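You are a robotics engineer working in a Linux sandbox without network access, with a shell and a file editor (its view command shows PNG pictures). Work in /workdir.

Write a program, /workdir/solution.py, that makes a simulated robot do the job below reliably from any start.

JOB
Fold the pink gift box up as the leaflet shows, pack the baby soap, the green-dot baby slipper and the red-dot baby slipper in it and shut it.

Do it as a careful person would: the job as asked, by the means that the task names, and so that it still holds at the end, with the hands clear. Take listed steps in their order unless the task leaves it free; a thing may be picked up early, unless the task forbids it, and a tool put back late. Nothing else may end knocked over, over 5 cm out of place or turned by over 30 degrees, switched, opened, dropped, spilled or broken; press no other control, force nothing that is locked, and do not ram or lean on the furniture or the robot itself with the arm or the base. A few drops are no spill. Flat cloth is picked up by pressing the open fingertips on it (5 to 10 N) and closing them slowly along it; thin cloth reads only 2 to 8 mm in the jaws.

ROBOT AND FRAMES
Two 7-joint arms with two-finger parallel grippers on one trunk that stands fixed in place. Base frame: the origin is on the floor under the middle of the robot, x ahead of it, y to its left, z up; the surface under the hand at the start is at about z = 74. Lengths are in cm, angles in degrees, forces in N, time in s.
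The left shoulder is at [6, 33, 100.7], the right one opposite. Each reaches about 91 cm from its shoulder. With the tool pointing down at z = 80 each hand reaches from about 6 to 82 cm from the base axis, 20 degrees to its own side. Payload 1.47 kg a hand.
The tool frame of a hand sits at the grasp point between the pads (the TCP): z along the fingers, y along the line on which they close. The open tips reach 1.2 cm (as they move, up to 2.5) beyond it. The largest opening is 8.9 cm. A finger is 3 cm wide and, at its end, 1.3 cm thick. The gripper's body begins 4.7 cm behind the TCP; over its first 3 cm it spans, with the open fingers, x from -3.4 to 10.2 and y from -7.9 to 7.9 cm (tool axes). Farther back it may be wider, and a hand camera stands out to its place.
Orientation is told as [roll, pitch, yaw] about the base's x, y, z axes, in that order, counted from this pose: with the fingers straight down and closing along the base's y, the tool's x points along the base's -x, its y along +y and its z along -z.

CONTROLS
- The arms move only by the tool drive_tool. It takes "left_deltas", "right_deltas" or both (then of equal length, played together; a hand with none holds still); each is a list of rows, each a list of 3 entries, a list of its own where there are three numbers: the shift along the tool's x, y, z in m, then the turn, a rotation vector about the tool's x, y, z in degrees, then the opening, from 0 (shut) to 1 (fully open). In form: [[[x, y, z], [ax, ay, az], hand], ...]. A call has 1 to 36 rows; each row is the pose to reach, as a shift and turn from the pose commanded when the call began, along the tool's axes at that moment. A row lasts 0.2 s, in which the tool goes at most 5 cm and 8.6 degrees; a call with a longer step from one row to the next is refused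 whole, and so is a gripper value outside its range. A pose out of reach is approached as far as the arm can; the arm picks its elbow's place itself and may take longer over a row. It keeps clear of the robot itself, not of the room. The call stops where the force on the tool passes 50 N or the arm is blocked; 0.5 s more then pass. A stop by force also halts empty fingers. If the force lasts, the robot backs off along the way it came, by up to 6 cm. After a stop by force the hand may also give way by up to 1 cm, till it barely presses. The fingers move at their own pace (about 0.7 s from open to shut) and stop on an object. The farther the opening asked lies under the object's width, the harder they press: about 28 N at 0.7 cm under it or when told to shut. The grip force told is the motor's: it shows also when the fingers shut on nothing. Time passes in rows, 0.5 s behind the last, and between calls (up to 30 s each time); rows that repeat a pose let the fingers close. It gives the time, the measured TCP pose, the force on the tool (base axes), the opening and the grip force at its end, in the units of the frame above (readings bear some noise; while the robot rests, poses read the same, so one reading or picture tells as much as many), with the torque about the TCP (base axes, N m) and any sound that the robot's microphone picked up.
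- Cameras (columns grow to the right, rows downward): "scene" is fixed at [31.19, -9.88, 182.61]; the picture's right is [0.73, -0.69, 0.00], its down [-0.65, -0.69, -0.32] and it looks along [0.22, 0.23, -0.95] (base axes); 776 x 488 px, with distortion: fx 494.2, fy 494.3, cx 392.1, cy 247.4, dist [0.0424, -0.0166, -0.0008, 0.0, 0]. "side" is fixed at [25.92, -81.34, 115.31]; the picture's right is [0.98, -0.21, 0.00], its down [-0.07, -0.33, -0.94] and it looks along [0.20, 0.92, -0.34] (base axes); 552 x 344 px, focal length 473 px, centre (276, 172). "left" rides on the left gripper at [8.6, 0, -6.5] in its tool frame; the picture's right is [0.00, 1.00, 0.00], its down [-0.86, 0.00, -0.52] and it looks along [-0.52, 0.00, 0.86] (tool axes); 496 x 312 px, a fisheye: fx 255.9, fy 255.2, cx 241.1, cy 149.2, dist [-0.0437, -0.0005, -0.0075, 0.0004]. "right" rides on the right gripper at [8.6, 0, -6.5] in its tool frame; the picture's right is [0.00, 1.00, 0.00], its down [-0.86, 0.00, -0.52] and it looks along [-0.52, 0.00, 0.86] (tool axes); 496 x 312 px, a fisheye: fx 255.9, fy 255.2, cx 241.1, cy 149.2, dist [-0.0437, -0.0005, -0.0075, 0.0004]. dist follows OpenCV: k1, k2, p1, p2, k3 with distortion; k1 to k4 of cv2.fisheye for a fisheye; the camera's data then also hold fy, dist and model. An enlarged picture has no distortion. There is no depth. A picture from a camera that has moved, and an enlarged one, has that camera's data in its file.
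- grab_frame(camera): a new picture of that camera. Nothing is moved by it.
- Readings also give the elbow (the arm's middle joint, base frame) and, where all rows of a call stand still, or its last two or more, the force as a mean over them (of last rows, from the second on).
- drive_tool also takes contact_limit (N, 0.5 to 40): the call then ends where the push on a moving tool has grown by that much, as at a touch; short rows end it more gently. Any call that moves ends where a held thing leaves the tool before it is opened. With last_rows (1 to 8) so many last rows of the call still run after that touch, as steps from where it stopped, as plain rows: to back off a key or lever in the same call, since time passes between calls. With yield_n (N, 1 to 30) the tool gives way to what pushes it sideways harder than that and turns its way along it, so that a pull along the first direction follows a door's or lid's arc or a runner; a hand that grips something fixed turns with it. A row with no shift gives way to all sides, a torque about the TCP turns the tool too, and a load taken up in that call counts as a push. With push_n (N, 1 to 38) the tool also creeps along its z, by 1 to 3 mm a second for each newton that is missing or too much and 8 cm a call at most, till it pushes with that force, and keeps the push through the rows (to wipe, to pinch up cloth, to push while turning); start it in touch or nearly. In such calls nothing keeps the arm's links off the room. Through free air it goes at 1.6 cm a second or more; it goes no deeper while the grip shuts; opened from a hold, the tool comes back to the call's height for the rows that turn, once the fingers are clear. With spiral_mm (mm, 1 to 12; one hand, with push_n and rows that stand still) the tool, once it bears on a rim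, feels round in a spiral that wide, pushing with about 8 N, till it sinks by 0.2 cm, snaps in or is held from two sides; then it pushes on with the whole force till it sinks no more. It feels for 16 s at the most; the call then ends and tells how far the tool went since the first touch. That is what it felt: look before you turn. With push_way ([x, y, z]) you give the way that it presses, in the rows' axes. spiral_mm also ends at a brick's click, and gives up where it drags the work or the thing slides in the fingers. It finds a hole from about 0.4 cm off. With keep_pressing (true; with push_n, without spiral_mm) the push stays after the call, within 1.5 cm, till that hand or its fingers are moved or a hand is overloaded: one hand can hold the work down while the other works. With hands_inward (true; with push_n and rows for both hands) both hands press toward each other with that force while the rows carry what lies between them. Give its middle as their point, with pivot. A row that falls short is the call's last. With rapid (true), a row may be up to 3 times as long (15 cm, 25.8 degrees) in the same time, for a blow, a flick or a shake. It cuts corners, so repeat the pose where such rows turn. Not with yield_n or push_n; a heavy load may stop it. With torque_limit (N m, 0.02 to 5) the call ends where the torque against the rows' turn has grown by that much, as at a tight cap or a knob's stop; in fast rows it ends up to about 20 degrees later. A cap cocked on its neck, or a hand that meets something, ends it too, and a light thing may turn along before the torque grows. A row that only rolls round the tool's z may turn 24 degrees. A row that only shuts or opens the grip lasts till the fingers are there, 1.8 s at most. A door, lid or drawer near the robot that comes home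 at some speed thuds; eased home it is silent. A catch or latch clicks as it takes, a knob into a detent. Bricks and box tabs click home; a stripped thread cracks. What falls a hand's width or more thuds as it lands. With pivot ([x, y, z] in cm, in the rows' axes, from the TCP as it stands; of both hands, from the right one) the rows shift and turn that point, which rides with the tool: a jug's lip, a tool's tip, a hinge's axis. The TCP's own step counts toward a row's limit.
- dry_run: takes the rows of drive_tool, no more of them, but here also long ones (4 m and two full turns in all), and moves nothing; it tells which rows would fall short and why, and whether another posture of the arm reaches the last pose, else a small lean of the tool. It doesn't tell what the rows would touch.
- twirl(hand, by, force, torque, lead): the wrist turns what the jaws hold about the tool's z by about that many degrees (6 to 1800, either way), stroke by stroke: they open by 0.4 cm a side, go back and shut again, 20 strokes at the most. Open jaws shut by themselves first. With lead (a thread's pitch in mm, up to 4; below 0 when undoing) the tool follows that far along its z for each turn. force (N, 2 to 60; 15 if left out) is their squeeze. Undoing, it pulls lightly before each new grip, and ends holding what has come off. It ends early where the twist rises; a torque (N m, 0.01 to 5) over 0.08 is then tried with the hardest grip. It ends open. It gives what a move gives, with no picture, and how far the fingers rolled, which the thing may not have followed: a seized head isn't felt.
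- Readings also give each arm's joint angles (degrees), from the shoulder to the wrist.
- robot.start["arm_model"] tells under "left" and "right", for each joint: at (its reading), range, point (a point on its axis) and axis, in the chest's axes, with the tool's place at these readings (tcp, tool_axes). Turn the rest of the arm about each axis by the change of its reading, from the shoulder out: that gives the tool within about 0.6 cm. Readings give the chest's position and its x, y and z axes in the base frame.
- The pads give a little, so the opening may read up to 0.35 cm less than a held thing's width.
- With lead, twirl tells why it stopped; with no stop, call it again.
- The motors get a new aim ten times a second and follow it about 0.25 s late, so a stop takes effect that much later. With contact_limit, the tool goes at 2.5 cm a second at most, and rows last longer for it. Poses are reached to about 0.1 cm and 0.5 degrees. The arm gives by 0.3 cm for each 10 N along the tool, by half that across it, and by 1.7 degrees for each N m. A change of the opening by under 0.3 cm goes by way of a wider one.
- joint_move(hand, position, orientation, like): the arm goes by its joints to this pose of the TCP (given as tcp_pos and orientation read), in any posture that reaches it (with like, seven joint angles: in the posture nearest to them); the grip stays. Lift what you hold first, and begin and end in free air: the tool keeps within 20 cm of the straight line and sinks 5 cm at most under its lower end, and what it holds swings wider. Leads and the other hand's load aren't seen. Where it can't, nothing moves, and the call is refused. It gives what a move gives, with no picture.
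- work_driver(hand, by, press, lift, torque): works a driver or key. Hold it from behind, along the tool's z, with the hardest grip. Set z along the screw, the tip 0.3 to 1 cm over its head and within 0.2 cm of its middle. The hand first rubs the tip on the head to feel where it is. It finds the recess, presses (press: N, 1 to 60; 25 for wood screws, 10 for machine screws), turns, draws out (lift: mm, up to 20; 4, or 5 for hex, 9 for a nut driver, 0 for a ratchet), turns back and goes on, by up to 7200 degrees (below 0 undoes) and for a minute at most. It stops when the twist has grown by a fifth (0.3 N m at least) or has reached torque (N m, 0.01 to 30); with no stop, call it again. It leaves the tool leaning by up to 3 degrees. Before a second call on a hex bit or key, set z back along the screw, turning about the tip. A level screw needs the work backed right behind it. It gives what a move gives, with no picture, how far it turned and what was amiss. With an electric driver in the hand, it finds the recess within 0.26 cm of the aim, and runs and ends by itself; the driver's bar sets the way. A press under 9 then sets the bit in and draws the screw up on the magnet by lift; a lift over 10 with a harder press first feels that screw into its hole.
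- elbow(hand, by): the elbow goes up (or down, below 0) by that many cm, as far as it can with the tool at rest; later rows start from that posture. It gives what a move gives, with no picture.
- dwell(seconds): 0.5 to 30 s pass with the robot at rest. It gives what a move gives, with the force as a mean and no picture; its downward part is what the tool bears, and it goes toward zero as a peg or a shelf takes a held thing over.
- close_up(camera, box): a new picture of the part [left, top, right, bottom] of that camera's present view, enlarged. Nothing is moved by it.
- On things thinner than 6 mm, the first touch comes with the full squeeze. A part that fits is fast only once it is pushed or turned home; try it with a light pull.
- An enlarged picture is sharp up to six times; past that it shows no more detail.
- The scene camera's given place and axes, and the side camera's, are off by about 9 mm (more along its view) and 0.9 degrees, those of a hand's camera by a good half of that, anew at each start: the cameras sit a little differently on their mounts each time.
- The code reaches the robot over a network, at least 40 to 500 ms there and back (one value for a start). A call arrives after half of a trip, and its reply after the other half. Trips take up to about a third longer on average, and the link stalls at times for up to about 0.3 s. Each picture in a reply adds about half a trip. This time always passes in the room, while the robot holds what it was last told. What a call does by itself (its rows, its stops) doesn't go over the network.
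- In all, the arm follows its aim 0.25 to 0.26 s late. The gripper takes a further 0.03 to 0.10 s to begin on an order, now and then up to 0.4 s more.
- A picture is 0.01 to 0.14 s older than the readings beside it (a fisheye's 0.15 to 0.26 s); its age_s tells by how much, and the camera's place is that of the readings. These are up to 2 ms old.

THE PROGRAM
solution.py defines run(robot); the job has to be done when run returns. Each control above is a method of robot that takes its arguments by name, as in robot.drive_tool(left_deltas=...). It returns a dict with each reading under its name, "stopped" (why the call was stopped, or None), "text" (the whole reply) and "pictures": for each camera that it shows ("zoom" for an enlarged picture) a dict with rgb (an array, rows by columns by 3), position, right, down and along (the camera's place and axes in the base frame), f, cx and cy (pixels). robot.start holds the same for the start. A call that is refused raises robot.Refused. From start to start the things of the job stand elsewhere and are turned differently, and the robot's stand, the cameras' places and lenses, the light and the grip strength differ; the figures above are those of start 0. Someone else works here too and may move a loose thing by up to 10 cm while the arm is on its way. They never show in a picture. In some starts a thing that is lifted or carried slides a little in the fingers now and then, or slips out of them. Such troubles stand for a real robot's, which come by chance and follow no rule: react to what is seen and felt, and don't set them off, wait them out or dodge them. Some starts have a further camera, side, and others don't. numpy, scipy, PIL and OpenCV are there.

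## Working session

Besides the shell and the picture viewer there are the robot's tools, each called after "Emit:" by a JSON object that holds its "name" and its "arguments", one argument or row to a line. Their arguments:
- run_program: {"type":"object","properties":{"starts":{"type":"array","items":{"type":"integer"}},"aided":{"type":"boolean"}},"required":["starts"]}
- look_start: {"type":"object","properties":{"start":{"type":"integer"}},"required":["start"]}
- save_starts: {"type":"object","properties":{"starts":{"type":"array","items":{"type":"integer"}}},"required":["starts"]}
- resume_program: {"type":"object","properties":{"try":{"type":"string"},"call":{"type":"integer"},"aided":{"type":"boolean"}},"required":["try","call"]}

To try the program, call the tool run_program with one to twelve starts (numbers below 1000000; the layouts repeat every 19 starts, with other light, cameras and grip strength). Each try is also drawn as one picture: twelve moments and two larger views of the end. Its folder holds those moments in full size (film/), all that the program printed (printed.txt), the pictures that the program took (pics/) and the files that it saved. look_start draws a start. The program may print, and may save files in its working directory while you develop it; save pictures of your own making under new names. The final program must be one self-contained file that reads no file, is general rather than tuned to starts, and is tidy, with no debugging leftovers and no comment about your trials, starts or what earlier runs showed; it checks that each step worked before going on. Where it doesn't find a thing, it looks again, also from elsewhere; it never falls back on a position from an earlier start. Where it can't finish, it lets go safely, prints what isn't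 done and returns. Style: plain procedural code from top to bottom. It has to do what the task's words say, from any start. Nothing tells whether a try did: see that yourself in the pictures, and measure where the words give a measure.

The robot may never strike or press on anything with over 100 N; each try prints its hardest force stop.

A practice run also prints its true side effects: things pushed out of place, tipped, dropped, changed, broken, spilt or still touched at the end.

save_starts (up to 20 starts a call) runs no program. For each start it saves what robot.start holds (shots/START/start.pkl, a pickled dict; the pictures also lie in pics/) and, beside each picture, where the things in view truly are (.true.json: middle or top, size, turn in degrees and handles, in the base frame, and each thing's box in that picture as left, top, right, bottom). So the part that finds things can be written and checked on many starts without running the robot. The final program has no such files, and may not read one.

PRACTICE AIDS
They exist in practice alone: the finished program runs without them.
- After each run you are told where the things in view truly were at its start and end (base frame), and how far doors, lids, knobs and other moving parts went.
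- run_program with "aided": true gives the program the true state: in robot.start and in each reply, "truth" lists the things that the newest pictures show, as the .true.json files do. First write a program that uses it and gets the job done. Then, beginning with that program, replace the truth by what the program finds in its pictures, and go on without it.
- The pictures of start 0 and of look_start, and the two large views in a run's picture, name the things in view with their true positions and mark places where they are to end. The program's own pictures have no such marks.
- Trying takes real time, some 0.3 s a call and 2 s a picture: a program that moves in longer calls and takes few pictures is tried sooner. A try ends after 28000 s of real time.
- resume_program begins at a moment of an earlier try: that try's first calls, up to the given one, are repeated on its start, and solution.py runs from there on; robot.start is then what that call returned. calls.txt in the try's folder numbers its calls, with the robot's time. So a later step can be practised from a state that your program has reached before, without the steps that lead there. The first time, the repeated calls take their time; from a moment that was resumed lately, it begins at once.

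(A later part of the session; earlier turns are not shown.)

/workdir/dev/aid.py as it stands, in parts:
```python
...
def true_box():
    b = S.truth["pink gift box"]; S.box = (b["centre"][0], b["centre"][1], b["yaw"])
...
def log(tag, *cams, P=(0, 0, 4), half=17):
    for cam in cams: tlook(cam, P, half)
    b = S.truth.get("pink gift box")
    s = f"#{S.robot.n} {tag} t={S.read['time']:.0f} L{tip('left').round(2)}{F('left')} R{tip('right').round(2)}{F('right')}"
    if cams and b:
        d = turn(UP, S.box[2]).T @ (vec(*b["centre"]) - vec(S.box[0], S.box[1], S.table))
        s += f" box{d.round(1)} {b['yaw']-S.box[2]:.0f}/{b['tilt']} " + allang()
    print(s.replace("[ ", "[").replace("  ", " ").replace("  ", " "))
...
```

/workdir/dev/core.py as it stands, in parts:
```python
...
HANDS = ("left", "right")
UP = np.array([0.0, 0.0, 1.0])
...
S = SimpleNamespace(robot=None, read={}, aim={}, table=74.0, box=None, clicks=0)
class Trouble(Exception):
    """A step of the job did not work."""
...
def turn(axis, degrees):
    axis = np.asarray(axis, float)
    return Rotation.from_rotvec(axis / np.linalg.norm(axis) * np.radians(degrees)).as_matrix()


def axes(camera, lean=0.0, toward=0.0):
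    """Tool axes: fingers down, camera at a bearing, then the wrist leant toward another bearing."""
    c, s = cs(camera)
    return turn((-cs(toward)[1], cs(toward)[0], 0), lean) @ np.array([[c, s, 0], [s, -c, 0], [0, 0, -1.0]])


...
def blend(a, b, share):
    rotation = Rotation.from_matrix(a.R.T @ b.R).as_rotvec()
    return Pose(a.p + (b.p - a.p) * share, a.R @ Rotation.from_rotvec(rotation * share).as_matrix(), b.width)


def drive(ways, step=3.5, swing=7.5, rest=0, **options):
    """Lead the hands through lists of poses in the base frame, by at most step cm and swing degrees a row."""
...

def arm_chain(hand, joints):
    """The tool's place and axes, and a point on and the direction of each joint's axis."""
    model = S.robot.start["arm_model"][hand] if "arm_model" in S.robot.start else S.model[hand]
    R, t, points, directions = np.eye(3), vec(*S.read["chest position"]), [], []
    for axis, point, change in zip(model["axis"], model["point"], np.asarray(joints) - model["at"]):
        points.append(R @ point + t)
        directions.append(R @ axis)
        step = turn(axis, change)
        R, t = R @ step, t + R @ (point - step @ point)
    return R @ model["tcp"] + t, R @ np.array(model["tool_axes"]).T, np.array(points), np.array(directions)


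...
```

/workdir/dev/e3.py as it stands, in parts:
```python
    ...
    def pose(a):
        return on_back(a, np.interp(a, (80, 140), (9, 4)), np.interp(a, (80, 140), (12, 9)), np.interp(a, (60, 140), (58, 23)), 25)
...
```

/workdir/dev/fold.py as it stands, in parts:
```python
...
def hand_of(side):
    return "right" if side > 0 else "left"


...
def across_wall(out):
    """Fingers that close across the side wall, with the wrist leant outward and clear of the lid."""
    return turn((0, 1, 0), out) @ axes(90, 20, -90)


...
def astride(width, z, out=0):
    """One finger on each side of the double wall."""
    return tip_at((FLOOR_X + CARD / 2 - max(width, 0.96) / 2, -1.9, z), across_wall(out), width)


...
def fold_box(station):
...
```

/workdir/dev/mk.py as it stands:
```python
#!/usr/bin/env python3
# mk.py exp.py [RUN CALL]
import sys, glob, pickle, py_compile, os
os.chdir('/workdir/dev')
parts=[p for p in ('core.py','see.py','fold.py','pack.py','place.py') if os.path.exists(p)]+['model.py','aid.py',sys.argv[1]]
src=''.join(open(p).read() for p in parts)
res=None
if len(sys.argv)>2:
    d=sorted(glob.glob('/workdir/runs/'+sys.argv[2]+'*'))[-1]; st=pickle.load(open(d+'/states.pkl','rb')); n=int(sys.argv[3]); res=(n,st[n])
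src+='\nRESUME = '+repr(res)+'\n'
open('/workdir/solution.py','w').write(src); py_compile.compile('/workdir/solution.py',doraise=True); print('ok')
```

```bash
cd /workdir/dev; python3 - <<'E'
s=open('fold.py').read()
s=s.replace("axes(90, 20, -90)","axes(90, 22, -90)").replace("/ 2, -1.9, z)","/ 2, -1.7, z)")
open('fold.py','w').write(s)
s=open('core.py').read()
s=s.replace('''def arm_chain(''','''def wrapped(degrees):
    return (degrees + 180) % 360 - 180


def bearing_of(vector):
    return np.degrees(np.arctan2(vector[1], vector[0]))


def outward(hand, point):
    """The bearing from the hand's shoulder to a point."""
    return bearing_of(np.asarray(point)[:2] - (6, 33 if hand == "left" else -33))


def glide(hand, pose, **options):
    """Go straight to a pose in the base frame, turning the way round that the wrist allows."""
    here = S.aim[hand]
    start, end = (outward(hand, p) + wrapped(bearing_of(R[:, 0]) - outward(hand, p)) for p, R, _ in (here, pose))
    unturned = pose._replace(R=turn(UP, start - end) @ pose.R)
    way = [blend(here, unturned, share) for share in np.linspace(0, 1, 2 + int(abs(end - start) / 60))[1:]]
    stopped = drive({hand: [row._replace(R=turn(UP, (end - start) * (i + 1) / len(way)) @ row.R) for i, row in enumerate(way)]}, **options)
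    if stopped:
        raise Trouble(f"the {hand} hand was stopped: {stopped}")


def arm_chain(''')
open('core.py','w').write(s)
E
cat > e11.py <<'E'


def J():
    print("   J", *[f"{h[0]}{np.round(S.read[h + '_joint angles']).astype(int)}{np.round(S.read[h + '_elbow']).astype(int)}" for h in HANDS])
_sa = step_aside
def step_aside(side):
    h = hand_of(side); j = np.round(S.read[h + '_joint angles']).astype(int); e = np.round(S.read[h + '_elbow']).astype(int)
    _sa(side); print("   aside", h[0], j, e)
def main():
    true_box()
    fold_box((48, 7, -90))
    log("folded", "side", "scene", P=(0, 0, 10)); print(S.clicks)
E
python3 mk.py e11.py
```

```text
ok
```

Emit:
{"name": "run_program", "arguments": {
  "starts": [10],
  "aided": true
}}

```text
start 10: the program ran to its end; ended at 439 s after 168 calls; force stops 0; side effects: none; picture: runs/057_start10/film.png
truly, at the start (base frame, cm): pink gift box middle [45.3, 6.1, 74.1], turned -95.0 degrees; baby soap middle [54.7, 40.9, 75.2], turned -145.0 degrees; pink gift box inside top [45.7, 6.1, 74.3], turned -95.0 degrees; green-dot baby slipper middle [39.3, 36.2, 75.6], turned -107.0 degrees; red-dot baby slipper middle [48.8, -22.9, 75.6], turned -85.0 degrees; pink gift box left inner wall middle [47.1, 26.7, 74.1], turned to 0.0 degrees (shut 90.0, open 0.0); pink gift box right outer wall middle [44.1, -7.7, 74.1], turned to 0.0 degrees (shut 90.0, open 0.0); pink gift box right wall top middle [43.7, -11.1, 74.1], turned to 0.0 degrees (shut 90.0, open 0.0); pink gift box left wall top middle [46.8, 23.3, 74.1], turned to 0.0 degrees (shut 90.0, open 0.0); pink gift box right inner wall middle [43.5, -14.4, 74.1], turned to 0.0 degrees (shut 90.0, open 0.0); pink gift box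 right back ear middle [53.1, -7.9, 74.1], turned to 0.0 degrees (shut 90.0, open 0.0); pink gift box left front ear middle [37.4, 20.1, 74.1], turned to -0.0 degrees (shut 90.0, open 0.0); pink gift box left outer wall middle [46.5, 20.0, 74.1], turned to 0.0 degrees (shut 90.0, open 0.0); pink gift box right front ear middle [35.1, -6.2, 74.1], turned to -0.0 degrees (shut 90.0, open 0.0); pink gift box back wall middle [54.5, 5.3, 74.1], turned to -0.0 degrees (shut 90.0, open 0.0); pink gift box right lid wing middle [62.5, -7.4, 74.1], turned to 0.0 degrees (shut 90.0, open 0.0)
truly, at the end (base frame, cm): pink gift box middle [47.8, 7.0, 74.1], turned -90.0 degrees; baby soap middle [54.7, 40.9, 75.2], turned -145.0 degrees; pink gift box inside top [48.2, 7.0, 74.3], turned -90.0 degrees; green-dot baby slipper middle [39.3, 36.2, 75.6], turned -107.0 degrees; red-dot baby slipper middle [48.8, -22.9, 75.6], turned -85.0 degrees; pink gift box left lid wing middle [54.0, 19.0, 86.4], turned to -0.1 degrees (shut 90.0, open 0.0); pink gift box right lid wing middle [54.1, -4.9, 86.4], turned to 0.0 degrees (shut 90.0, open 0.0); pink gift box left wall top middle [47.7, 17.6, 80.3], turned to 87.3 degrees (shut 90.0, open 0.0); pink gift box right wall top middle [47.8, -3.5, 80.3], turned to 86.9 degrees (shut 90.0, open 0.0); pink gift box left outer wall middle [47.7, 17.9, 77.2], turned to 89.5 degrees (shut 90.0, open 0.0); pink gift box right outer wall middle [47.8, -3.8, 77.2], turned to 89.5 degrees (shut 90.0, open 0.0); pink gift box left front ear middle [44.1, 17.5, 77.3], turned to 89.5 degrees (shut 90.0, open 0.0); pink gift box right front ear middle [44.2, -3.5, 77.3], turned to 89.5 degrees (shut 90.0, open 0.0); pink gift box left inner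 wall middle [47.7, 17.2, 77.3], turned to 92.1 degrees (shut 90.0, open 0.0); pink gift box right inner wall middle [47.8, -3.1, 77.3], turned to 92.4 degrees (shut 90.0, open 0.0); pink gift box left back ear middle [51.2, 17.6, 77.1], turned to 89.5 degrees (shut 90.0, open 0.0)
truly, parts that move: pink gift box left inner wall turns from 90 (shut) to 0 (open) degrees: 0 at the start, 0 to 110 on the way, 92.1 at the end; pink gift box right outer wall turns from 90 (shut) to 0 (open) degrees: 0 at the start, 0 to 90.4 on the way, 89.5 at the end; pink gift box right wall top turns from 90 (shut) to 0 (open) degrees: 0 at the start, 0 to 91.9 on the way, 86.9 at the end; pink gift box left wall top turns from 90 (shut) to 0 (open) degrees: 0 at the start, -0.2 to 96.1 on the way, 87.3 at the end; pink gift box right inner wall turns from 90 (shut) to 0 (open) degrees: 0 at the start, 0 to 109.3 on the way, 92.4 at the end; pink gift box right back ear turns from 90 (shut) to 0 (open) degrees: 0 at the start, -23.9 to 141.9 on the way, 89.5 at the end; pink gift box left front ear turns from 90 (shut) to 0 (open) degrees: -0 at the start, -15.9 to 145 on the way, 89.5 at the end; pink gift box left outer wall turns from 90 (shut) to 0 (open) degrees: 0 at the start, 0 to 90.4 on the way, 89.5 at the end
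[  4  32 130]
#102 pre0.20 t=297 L[-23.84 -2.2 0.72][-5. -0.8 5.1] R[6.01 -6.07 3.95][2. -0.2 0.7]
#105 raised t=306 L[-11.24 -2.2 10.03][-0.8 0.2 -0.7] R[5.54 -6.06 3.38][1. -0.7 3.6] box[0.1 0.1 0.2] 0/0 back=76 front=90 Lbear=90 Lfear=90 Linner=5 Louter=90 Ltop=6 Rbear=81 Rfear=86 Rinner=1 Rwing=1 Router=48 Rtop=1
   aside l [  7 -24  -9 157  31  27 -24] [ -1  35 130]
   aside r [ 25   1  14 127  10  46 122] [ 11 -29 130]
#118 ready t=335 L[-7.76 6.16 14.01][-1. 0.7 4.9] R[22.02 -1.99 16.99][-0.3 -0.1 0. ] box[0.1 -0. 0.1] 0/0 back=90 front=90 Lbear=86 Lfear=84 Linner=1 Louter=47 Ltop=1 Rbear=86 Rfear=83 Rinner=1 Rwing=1 Router=47 Rtop=1
#123 low t=350 L[-7.75 6.14 14.01][-1.1 0.3 4.7] R[8.22 -1.68 1.4 ][0.7 0.3 2.2] box[-0. -0.1 0.1] 0/0 back=89 front=85 Lbear=86 Lfear=84 Linner=1 Louter=47 Ltop=1 lid=1 Rbear=90 Rfear=90 Rinner=39 Rwing=1 Router=90 Rtop=92
#125 pinch t=355 L[-7.8 6.15 14.01][-1.9 0.2 4.9] R[10.53 -1.7 1.52][0.6 0.3 -2.2] box[-0. -0.2 0.3] 0/1 back=89 front=85 Lbear=86 Lfear=84 Linner=1 Louter=47 Ltop=1 lid=1 Rbear=90 Rfear=90 Rinner=109 Rwing=1 Router=90 Rtop=71
0.94
  !! heard click, click
   aside r [ 54  -7 -19 140 -29  31  59] [  8 -33 130]
#137 rolled t=374 L[-7.72 6.1 14.01][-0.6 -0.5 4.9] R[22. -1.96 17. ][-0.3 0.2 -0.3] box[0.1 -0.1 0.2] 0/0 back=89 front=85 Lbear=86 Lfear=84 Linner=1 Louter=47 Ltop=1 lid=1 Rbear=90 Rfear=90 Rinner=92 Rwing=1 Router=90 Rtop=87
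   aside l [-12   4  -7 120  48  81  52] [ 13  35 130]
#149 low t=405 L[-8.11 -1.79 1.45][-0.7 0.6 2.5] R[7.65 6.09 14.06][-0.1 0.3 4.3] box[0.1 -0.2 0.1] 0/0 back=89 front=86 Lbear=90 Lfear=90 Linner=34 Louter=89 Ltop=96 lid=1 Rbear=90 Rfear=90 Rinner=92 Router=90 Rtop=87
#151 pinch t=411 L[-10.48 -1.71 1.41][-0.8 -1.2 -0.5] R[7.64 6.11 14.04][0.2 0.2 4.2] box[-0. -0.2 0.2] 0/0 back=89 front=86 Lbear=90 Lfear=90 Linner=110 Louter=90 Ltop=70 lid=1 Rbear=90 Rfear=90 Rinner=92 Router=90 Rtop=87
0.91
  !! heard click, click
   aside l [ 47 -22 -31 153 -36  30  44] [  3  40 129]
#162 rolled t=429 L[-21.95 -2.03 17.03][0.2 0.2 -0.1] R[7.56 6.04 14.03][-1. -0.4 4.2] box[-0. -0.3 0.2] 0/0 back=89 front=86 Lbear=90 Lfear=90 Linner=92 Louter=90 Ltop=87 lid=1 Rbear=90 Rfear=90 Rinner=92 Router=90 Rtop=87
   aside r [  8   0  -7 126  57  67  61] [ 12 -33 130]
#168 folded t=438 L[-21.99 -2.01 17.01][0.1 0. 0.1] R[21.99 -1.98 17.02][-0.4 0.1 -0.1] box[-0. -0.2 0.1] 0/0 back=89 front=86 Lbear=90 Lfear=90 Linner=92 Louter=90 Ltop=87 lid=1 Rbear=90 Rfear=90 Rinner=92 Router=90 Rtop=87
4
```

```bash
cd /workdir; sed -n '1,/#102/p' runs/057_start10/printed.txt | cut -c1-230
```

```text
#11 pre0.40 t=28 L[-2.96 9.96 0.93][-1. -1.8 18.3] R[5.97 -7.63 0.21][-0.5 -2. 2.3]
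#12 pre0.92 t=30 L[-2.94 10.05 0.94][-0.7 0.2 16.6] R[6.02 -7.43 0.17][2.1 -8.9 4.4]
#24 down t=69 L[-19.07 5.08 20.52][0.1 -0.3 0. ] R[6. -6.25 3.23][-0.3 0.7 2. ] box[0. 0. 0.2] 0/0 back=41 front=89 lid=1
#31 front t=86 L[-20.69 0.19 0.59][-0. -0.1 15.7] R[-5.05 2.29 3.99][3.6 -7.4 12.1] box[0. 0.4 0.1] 1/0 back=40 front=141 Lfear=-7 Rfear=-7
#37 back t=110 L[-20.69 0.14 0.6 ][0.1 -1.6 17.4] R[3.1 1.89 4.47][5.9 5.2 10.7] box[0. 0.1 0.1] 0/0 back=142 front=84 Lbear=-9 Lfear=-3 lid=11 Rbear=-9 Rfear=-3 Rwing=1
   aside r [ -5  45  11  82  46  79 -17] [ 31 -35 118]
   aside l [  9  -8  -7 144  20  45  77] [  7  34 130]
#50 creased t=145 L[-21.98 -1.97 16.99][-0.1 0.1 0. ] R[5.57 -6.01 3.36][-0.4 -0.4 4.4] box[0. 0.2 0.2] 0/0 back=84 front=90 Lbear=-10 Lfear=-3 lid=1 Rbear=-10 Rfear=-3 Rwing=1
   aside l [ -4   4  -4 141  43  47 100] [ 13  33 130]
#62 ears t=187 L[-22. -1.97 17.05][0. 0. 0.1] R[5.57 -6.12 3.32][-0.6 0.1 3.8] box[0. 0.1 0.2] 0/0 back=77 front=90 Lbear=81 Lfear=84 lid=1 Rbear=-10 Rfear=-3 Rwing=1
   aside r [ 26   1  13 126  10  46 122] [ 11 -29 130]
   aside r [ 13   5   3 142  53  37 111] [ 14 -31 129]
#81 ears t=244 L[-5.39 -6.12 3.21][0.6 0. 3.7] R[22. -1.99 17.02][0.1 -0.1 -0.1] box[0.1 -0. 0.2] 0/0 back=76 front=90 Lbear=81 Lfear=84 Rbear=81 Rfear=83 Rwing=1
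#84 pre0.20 t=253 L[-6. -6.11 3.79][-2.6 -0.2 -0.1] R[23.89 -2.13 0.69][6.5 -1.7 7.2]
#87 raised t=262 L[-5.47 -6.27 3.21][-1.2 -0.5 4.4] R[11.14 -2.16 10.07][2. 0.4 -0.8] box[-0. -0.1 0.2] 0/0 back=76 front=90 Lbear=81 Lfear=84 Louter=1 Rbear=90 Rfear=90 Rinner=6 Rwing=1 Router=90 Rtop=8
   aside r [ 24 -18  -1 156  23  17   6] [  2 -35 130]
   aside l [  7 -13  15 140  17  50 102] [  4  32 130]
#102 pre0.20 t=297 L[-23.84 -2.2 0.72][-5. -0.8 5.1] R[6.01 -6.07 3.95][2. -0.2 0.7]
```

```bash
cd /workdir/dev; ls -la; cat core.py
```

```text
total 180
drwxr-xr-x 2 agent agent  4096 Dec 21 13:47 .
drwxr-xr-x 8 agent agent  4096 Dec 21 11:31 ..
-rw-r--r-- 1 agent agent  3664 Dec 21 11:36 aid.py
-rw-r--r-- 1 agent agent  9762 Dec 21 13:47 core.py
-rw-r--r-- 1 agent agent  1001 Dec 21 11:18 e1.py
-rw-r--r-- 1 agent agent  1507 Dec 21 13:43 e10.py
-rw-r--r-- 1 agent agent   482 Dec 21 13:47 e11.py
-rw-r--r-- 1 agent agent   580 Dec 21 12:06 e2.py
-rw-r--r-- 1 agent agent  2555 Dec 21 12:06 e2_full.py
-rw-r--r-- 1 agent agent   587 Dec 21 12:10 e3.py
-rw-r--r-- 1 agent agent   356 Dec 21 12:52 e4.py
-rw-r--r-- 1 agent agent  1159 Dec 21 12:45 e5.py
-rw-r--r-- 1 agent agent   430 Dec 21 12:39 e6.py
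-rw-r--r-- 1 agent agent   639 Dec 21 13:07 e7.py
-rw-r--r-- 1 agent agent   953 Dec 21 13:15 e8.py
-rw-r--r-- 1 agent agent  1157 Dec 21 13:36 e9.py
-rw-r--r-- 1 agent agent 13348 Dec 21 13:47 fold.py
-rw-r--r-- 1 agent agent 10328 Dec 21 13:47 fold_old.py
-rw-r--r-- 1 agent agent   909 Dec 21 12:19 g1.py
-rw-r--r-- 1 agent agent  1260 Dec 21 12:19 g2.py
-rw-r--r-- 1 agent agent   727 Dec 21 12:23 g3.py
-rw-r--r-- 1 agent agent   685 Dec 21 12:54 g4.py
-rw-r--r-- 1 agent agent   551 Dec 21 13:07 g5.py
-rw-r--r-- 1 agent agent  1391 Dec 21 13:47 g6.py
-rw-r--r-- 1 agent agent  6569 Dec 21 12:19 geo.py
-rw-r--r-- 1 agent agent  1092 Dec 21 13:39 lay.py
-rw-r--r-- 1 agent agent  9044 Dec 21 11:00 lib0.py
-rw-r--r-- 1 agent agent  2817 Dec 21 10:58 lib1.py
-rwxr-xr-x 1 agent agent   602 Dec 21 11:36 mk.py
-rw-r--r-- 1 agent agent  1440 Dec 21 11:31 model.py
-rw-r--r-- 1 agent agent  2349 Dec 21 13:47 pack.py
-rw-r--r-- 1 agent agent   910 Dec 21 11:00 show.py
-rw-r--r-- 1 agent agent  1099 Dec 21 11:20 t1.py
-rw-r--r-- 1 agent agent   288 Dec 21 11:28 t2.py
-rw-r--r-- 1 agent agent  1742 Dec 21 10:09 util.py
from collections import namedtuple
from types import SimpleNamespace

import cv2
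import numpy as np
from scipy.spatial.transform import Rotation

Pose = namedtuple("Pose", "p R width")
HANDS = ("left", "right")
UP = np.array([0.0, 0.0, 1.0])
DOWN = np.diag([-1.0, 1.0, -1.0])
OPEN = 8.9
CARD = 0.28
S = SimpleNamespace(robot=None, read={}, aim={}, table=74.0, box=None, clicks=0)


class Trouble(Exception):
    """A step of the job did not work."""


def vec(*values):
    return np.array(values, float)


def cs(degrees):
    return np.cos(np.radians(degrees)), np.sin(np.radians(degrees))


def turn(axis, degrees):
    axis = np.asarray(axis, float)
    return Rotation.from_rotvec(axis / np.linalg.norm(axis) * np.radians(degrees)).as_matrix()


def axes(camera, lean=0.0, toward=0.0):
    """Tool axes: fingers down, camera at a bearing, then the wrist leant toward another bearing."""
    c, s = cs(camera)
    return turn((-cs(toward)[1], cs(toward)[0], 0), lean) @ np.array([[c, s, 0], [s, -c, 0], [0, 0, -1.0]])


def reach(width):
    """How far the fingertips stand out beyond the TCP at an opening."""
    return 1.25 + 5.5 * (np.sqrt(1 - (width / 11.15 - 0.1487) ** 2) - 0.7644)


def tip_at(point, R, width=0.0, finger=0):
    """Pose with the middle of the tips, or the inner tip edge of one finger (+1 or -1), at a point."""
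    return Pose(np.asarray(point, float) - R @ vec(0, finger * width / 2, reach(width)), R, width)


TIP_SHAPE = np.array([(side * (1.1 + 0.45 * cs(a)[0]), y, 0.45 * (cs(a)[1] - 1)) for side in (-1, 1) for y in (0, 0.62)
                      for a in range(0, 91, 15)] + [(side * 0.6, 1.33, -0.8) for side in (-1, 1)])


def touching(point, normal, R, width=0.0, fingers=(-1, 1)):
    """Pose at which the fingertips just touch a face, given by a point on it and its outward normal."""
    shape = np.concatenate([TIP_SHAPE * (1, f, 1) + (0, f * width / 2, reach(width)) for f in fingers]) @ R.T
    depth = -shape @ np.asarray(normal, float)
    weight = np.exp((depth - depth.max()) / 0.2)
    spot = weight @ shape / weight.sum()
    spot -= np.asarray(normal, float) * (depth.max() + spot @ normal)
    return Pose(np.asarray(point, float) - spot, R, width)


def shifted(pose, x=0.0, y=0.0, z=0.0):
    return Pose(pose.p + (x, y, z), pose.R, pose.width)


def mirrored(pose, side):
    """The pose as it is for side +1, or its mirror image across the box's middle for side -1."""
    return Pose(pose.p * (side, 1, 1), np.diag([side, 1, 1.0]) @ pose.R @ np.diag([1.0, side, 1]), pose.width)


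def on_box(pose):
    """A pose given in the box's frame, in the base frame."""
    R = turn(UP, S.box[2])
    return Pose(vec(S.box[0], S.box[1], S.table) + R @ pose.p, R @ pose.R, pose.width)


def note(reply):
    if "time" in reply:
        S.read = {key: value for key, value in S.read.items() if "mean force" not in key}
        S.read.update({key: value for key, value in reply.items() if key != "pictures"})
    S.clicks += str(reply.get("heard", "")).count("click")
    return reply


def measured(hand):
    R = Rotation.from_euler("xyz", S.read[hand + "_orientation"], degrees=True).as_matrix() @ DOWN
    return Pose(vec(*S.read[hand + "_tcp_pos"]), R, S.read[hand + "_width"])


def force(hand):
    return vec(*S.read.get(hand + "_mean force", S.read[hand + "_contact_force"]))


def angle_between(a, b):
    return np.degrees(Rotation.from_matrix(a.T @ b).magnitude())


def blend(a, b, share):
    rotation = Rotation.from_matrix(a.R.T @ b.R).as_rotvec()
    return Pose(a.p + (b.p - a.p) * share, a.R @ Rotation.from_rotvec(rotation * share).as_matrix(), b.width)


def drive(ways, step=3.5, swing=7.5, rest=0, **options):
    """Lead the hands through lists of poses in the base frame, by at most step cm and swing degrees a row."""
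    rows = {hand: [] for hand in ways}
    here = {hand: S.aim[hand] for hand in ways}
    for i in range(max(len(way) for way in ways.values())):
        there = {hand: way[min(i, len(way) - 1)] for hand, way in ways.items()}
        count = max(max(np.linalg.norm(there[h].p - here[h].p) / step, angle_between(here[h].R, there[h].R) / swing) for h in ways)
        count = max(1, int(np.ceil(count - 1e-6)))
        for hand in ways:
            rows[hand] += [blend(here[hand], there[hand], (k + 1) / count) for k in range(count)]
        here = there
    rows = {hand: way + way[-1:] * rest for hand, way in rows.items()}
    total = len(next(iter(rows.values())))
    for part in np.array_split(np.arange(total), -(-total // 36)):
        deltas = {}
        for hand in ways:
            p, R, _ = S.aim[hand]
            deltas[hand + "_deltas"] = [[(R.T @ (row.p - p) / 100).tolist(), Rotation.from_matrix(R.T @ row.R).as_rotvec(degrees=True).tolist(),
                                         float(np.clip(row.width / OPEN, 0, 1))] for row in (rows[hand][i] for i in part)]
        reply = note(S.robot.drive_tool(**deltas, **options))
        short = [key for key in reply if "out of reach" in key]
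        for hand in HANDS:
            if hand in ways:
                S.aim[hand] = rows[hand][part[-1]]
            if (reply["stopped"] and (hand in ways or hand in reply["stopped"])) or any(key.startswith(hand) for key in short):
                S.aim[hand] = measured(hand)._replace(width=S.aim[hand].width)
        if reply["stopped"] or short:
            return reply["stopped"] or reply[short[0]]
    return None


def move(hand, poses, **options):
    """Lead one hand through poses given in the box's frame."""
    poses = [poses] if isinstance(poses, Pose) else poses
    stopped = drive({hand: [on_box(pose) for pose in poses]}, **options)
    if stopped:
        raise Trouble(f"the {hand} hand was stopped: {stopped}")


def wrapped(degrees):
    return (degrees + 180) % 360 - 180


def bearing_of(vector):
    return np.degrees(np.arctan2(vector[1], vector[0]))


def outward(hand, point):
    """The bearing from the hand's shoulder to a point."""
    return bearing_of(np.asarray(point)[:2] - (6, 33 if hand == "left" else -33))


def glide(hand, pose, **options):
    """Go straight to a pose in the base frame, turning the way round that the wrist allows."""
    here = S.aim[hand]
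    start, end = (outward(hand, p) + wrapped(bearing_of(R[:, 0]) - outward(hand, p)) for p, R, _ in (here, pose))
    unturned = pose._replace(R=turn(UP, start - end) @ pose.R)
    way = [blend(here, unturned, share) for share in np.linspace(0, 1, 2 + int(abs(end - start) / 60))[1:]]
    stopped = drive({hand: [row._replace(R=turn(UP, (end - start) * (i + 1) / len(way)) @ row.R) for i, row in enumerate(way)]}, **options)
    if stopped:
        raise Trouble(f"the {hand} hand was stopped: {stopped}")


def arm_chain(hand, joints):
    """The tool's place and axes, and a point on and the direction of each joint's axis."""
    model = S.robot.start["arm_model"][hand] if "arm_model" in S.robot.start else S.model[hand]
    R, t, points, directions = np.eye(3), vec(*S.read["chest position"]), [], []
    for axis, point, change in zip(model["axis"], model["point"], np.asarray(joints) - model["at"]):
        points.append(R @ point + t)
        directions.append(R @ axis)
        step = turn(axis, change)
        R, t = R @ step, t + R @ (point - step @ point)
    return R @ model["tcp"] + t, R @ np.array(model["tool_axes"]).T, np.array(points), np.array(directions)


def posture(hand, pose):
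    """Joint angles that reach a pose with the elbow up."""
    side = 1 if hand == "right" else -1
    wrist = pose.p - 22 * pose.R[:, 2] - vec(6, -33 * side, 0)
    limits = vec(170, 112, 170, 178, 170, 172, 170)
    found = []
    for roll in (0, 110, -110):
        joints = vec(side * np.degrees(np.arctan2(wrist[1], wrist[0])), 0, 0, 90, 0, 80, roll)
        for i in range(50):
            p, R, points, directions = arm_chain(hand, joints)
            error = np.r_[pose.p - p, 20 * Rotation.from_matrix(pose.R @ R.T).as_rotvec()]
            J = np.r_[np.cross(directions, p - points).T, 20 * directions.T]
            change = np.degrees(J.T @ np.linalg.solve(J @ J.T + 0.5 * np.eye(6), error))
            if i < 42:
                free = np.linalg.svd(J)[2][-1]
                change -= 0.3 * free * (free @ (vec(0, 0, 1, 0, 0.15, 0, 0) * joints))
            joints = np.clip(joints + change * min(1, 15 / (np.abs(change).max() + 1e-9)), -limits, limits)
        found.append((100 * np.linalg.norm(error) + np.abs(joints) @ (0, 0, 1, 0, 0.2, 0, 0.1), joints))
    return min(found, key=lambda entry: entry[0])[1]


def wait(seconds):
    note(S.robot.dwell(seconds=seconds))


def swing_to(hand, pose):
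    """Go by the joints to a pose in the base frame, with the elbow up."""
    angles = Rotation.from_matrix(pose.R @ DOWN.T).as_euler("xyz", degrees=True)
    reply = note(S.robot.joint_move(hand=hand, position=pose.p.tolist(), orientation=angles.tolist(), like=posture(hand, pose).tolist()))
    S.aim[hand] = (measured(hand) if reply["stopped"] else pose)._replace(width=S.aim[hand].width)
    if reply["stopped"]:
        raise Trouble(f"the {hand} arm was stopped: {reply['stopped']}")


def press(hand, pose, newtons):
    """Come down on the card at a touching pose and press it to the table without pulling it sideways."""
    move(hand, [shifted(pose, z=1.0), shifted(pose, z=0.2)], step=1.5)
    target, offset = on_box(pose), vec(0, 0, -newtons / 30)
    for _ in range(5):
        stopped = drive({hand: [shifted(target, *offset)]}, step=0.3, rest=2)
        if stopped:
            raise Trouble(f"the {hand} hand was stopped: {stopped}")
        push = force(hand)
        if abs(push[2] - newtons) < 2.5:
            return
        offset += (push[0] / 18, push[1] / 18, np.clip((push[2] - newtons) / 20, -0.6, 0.6))
```

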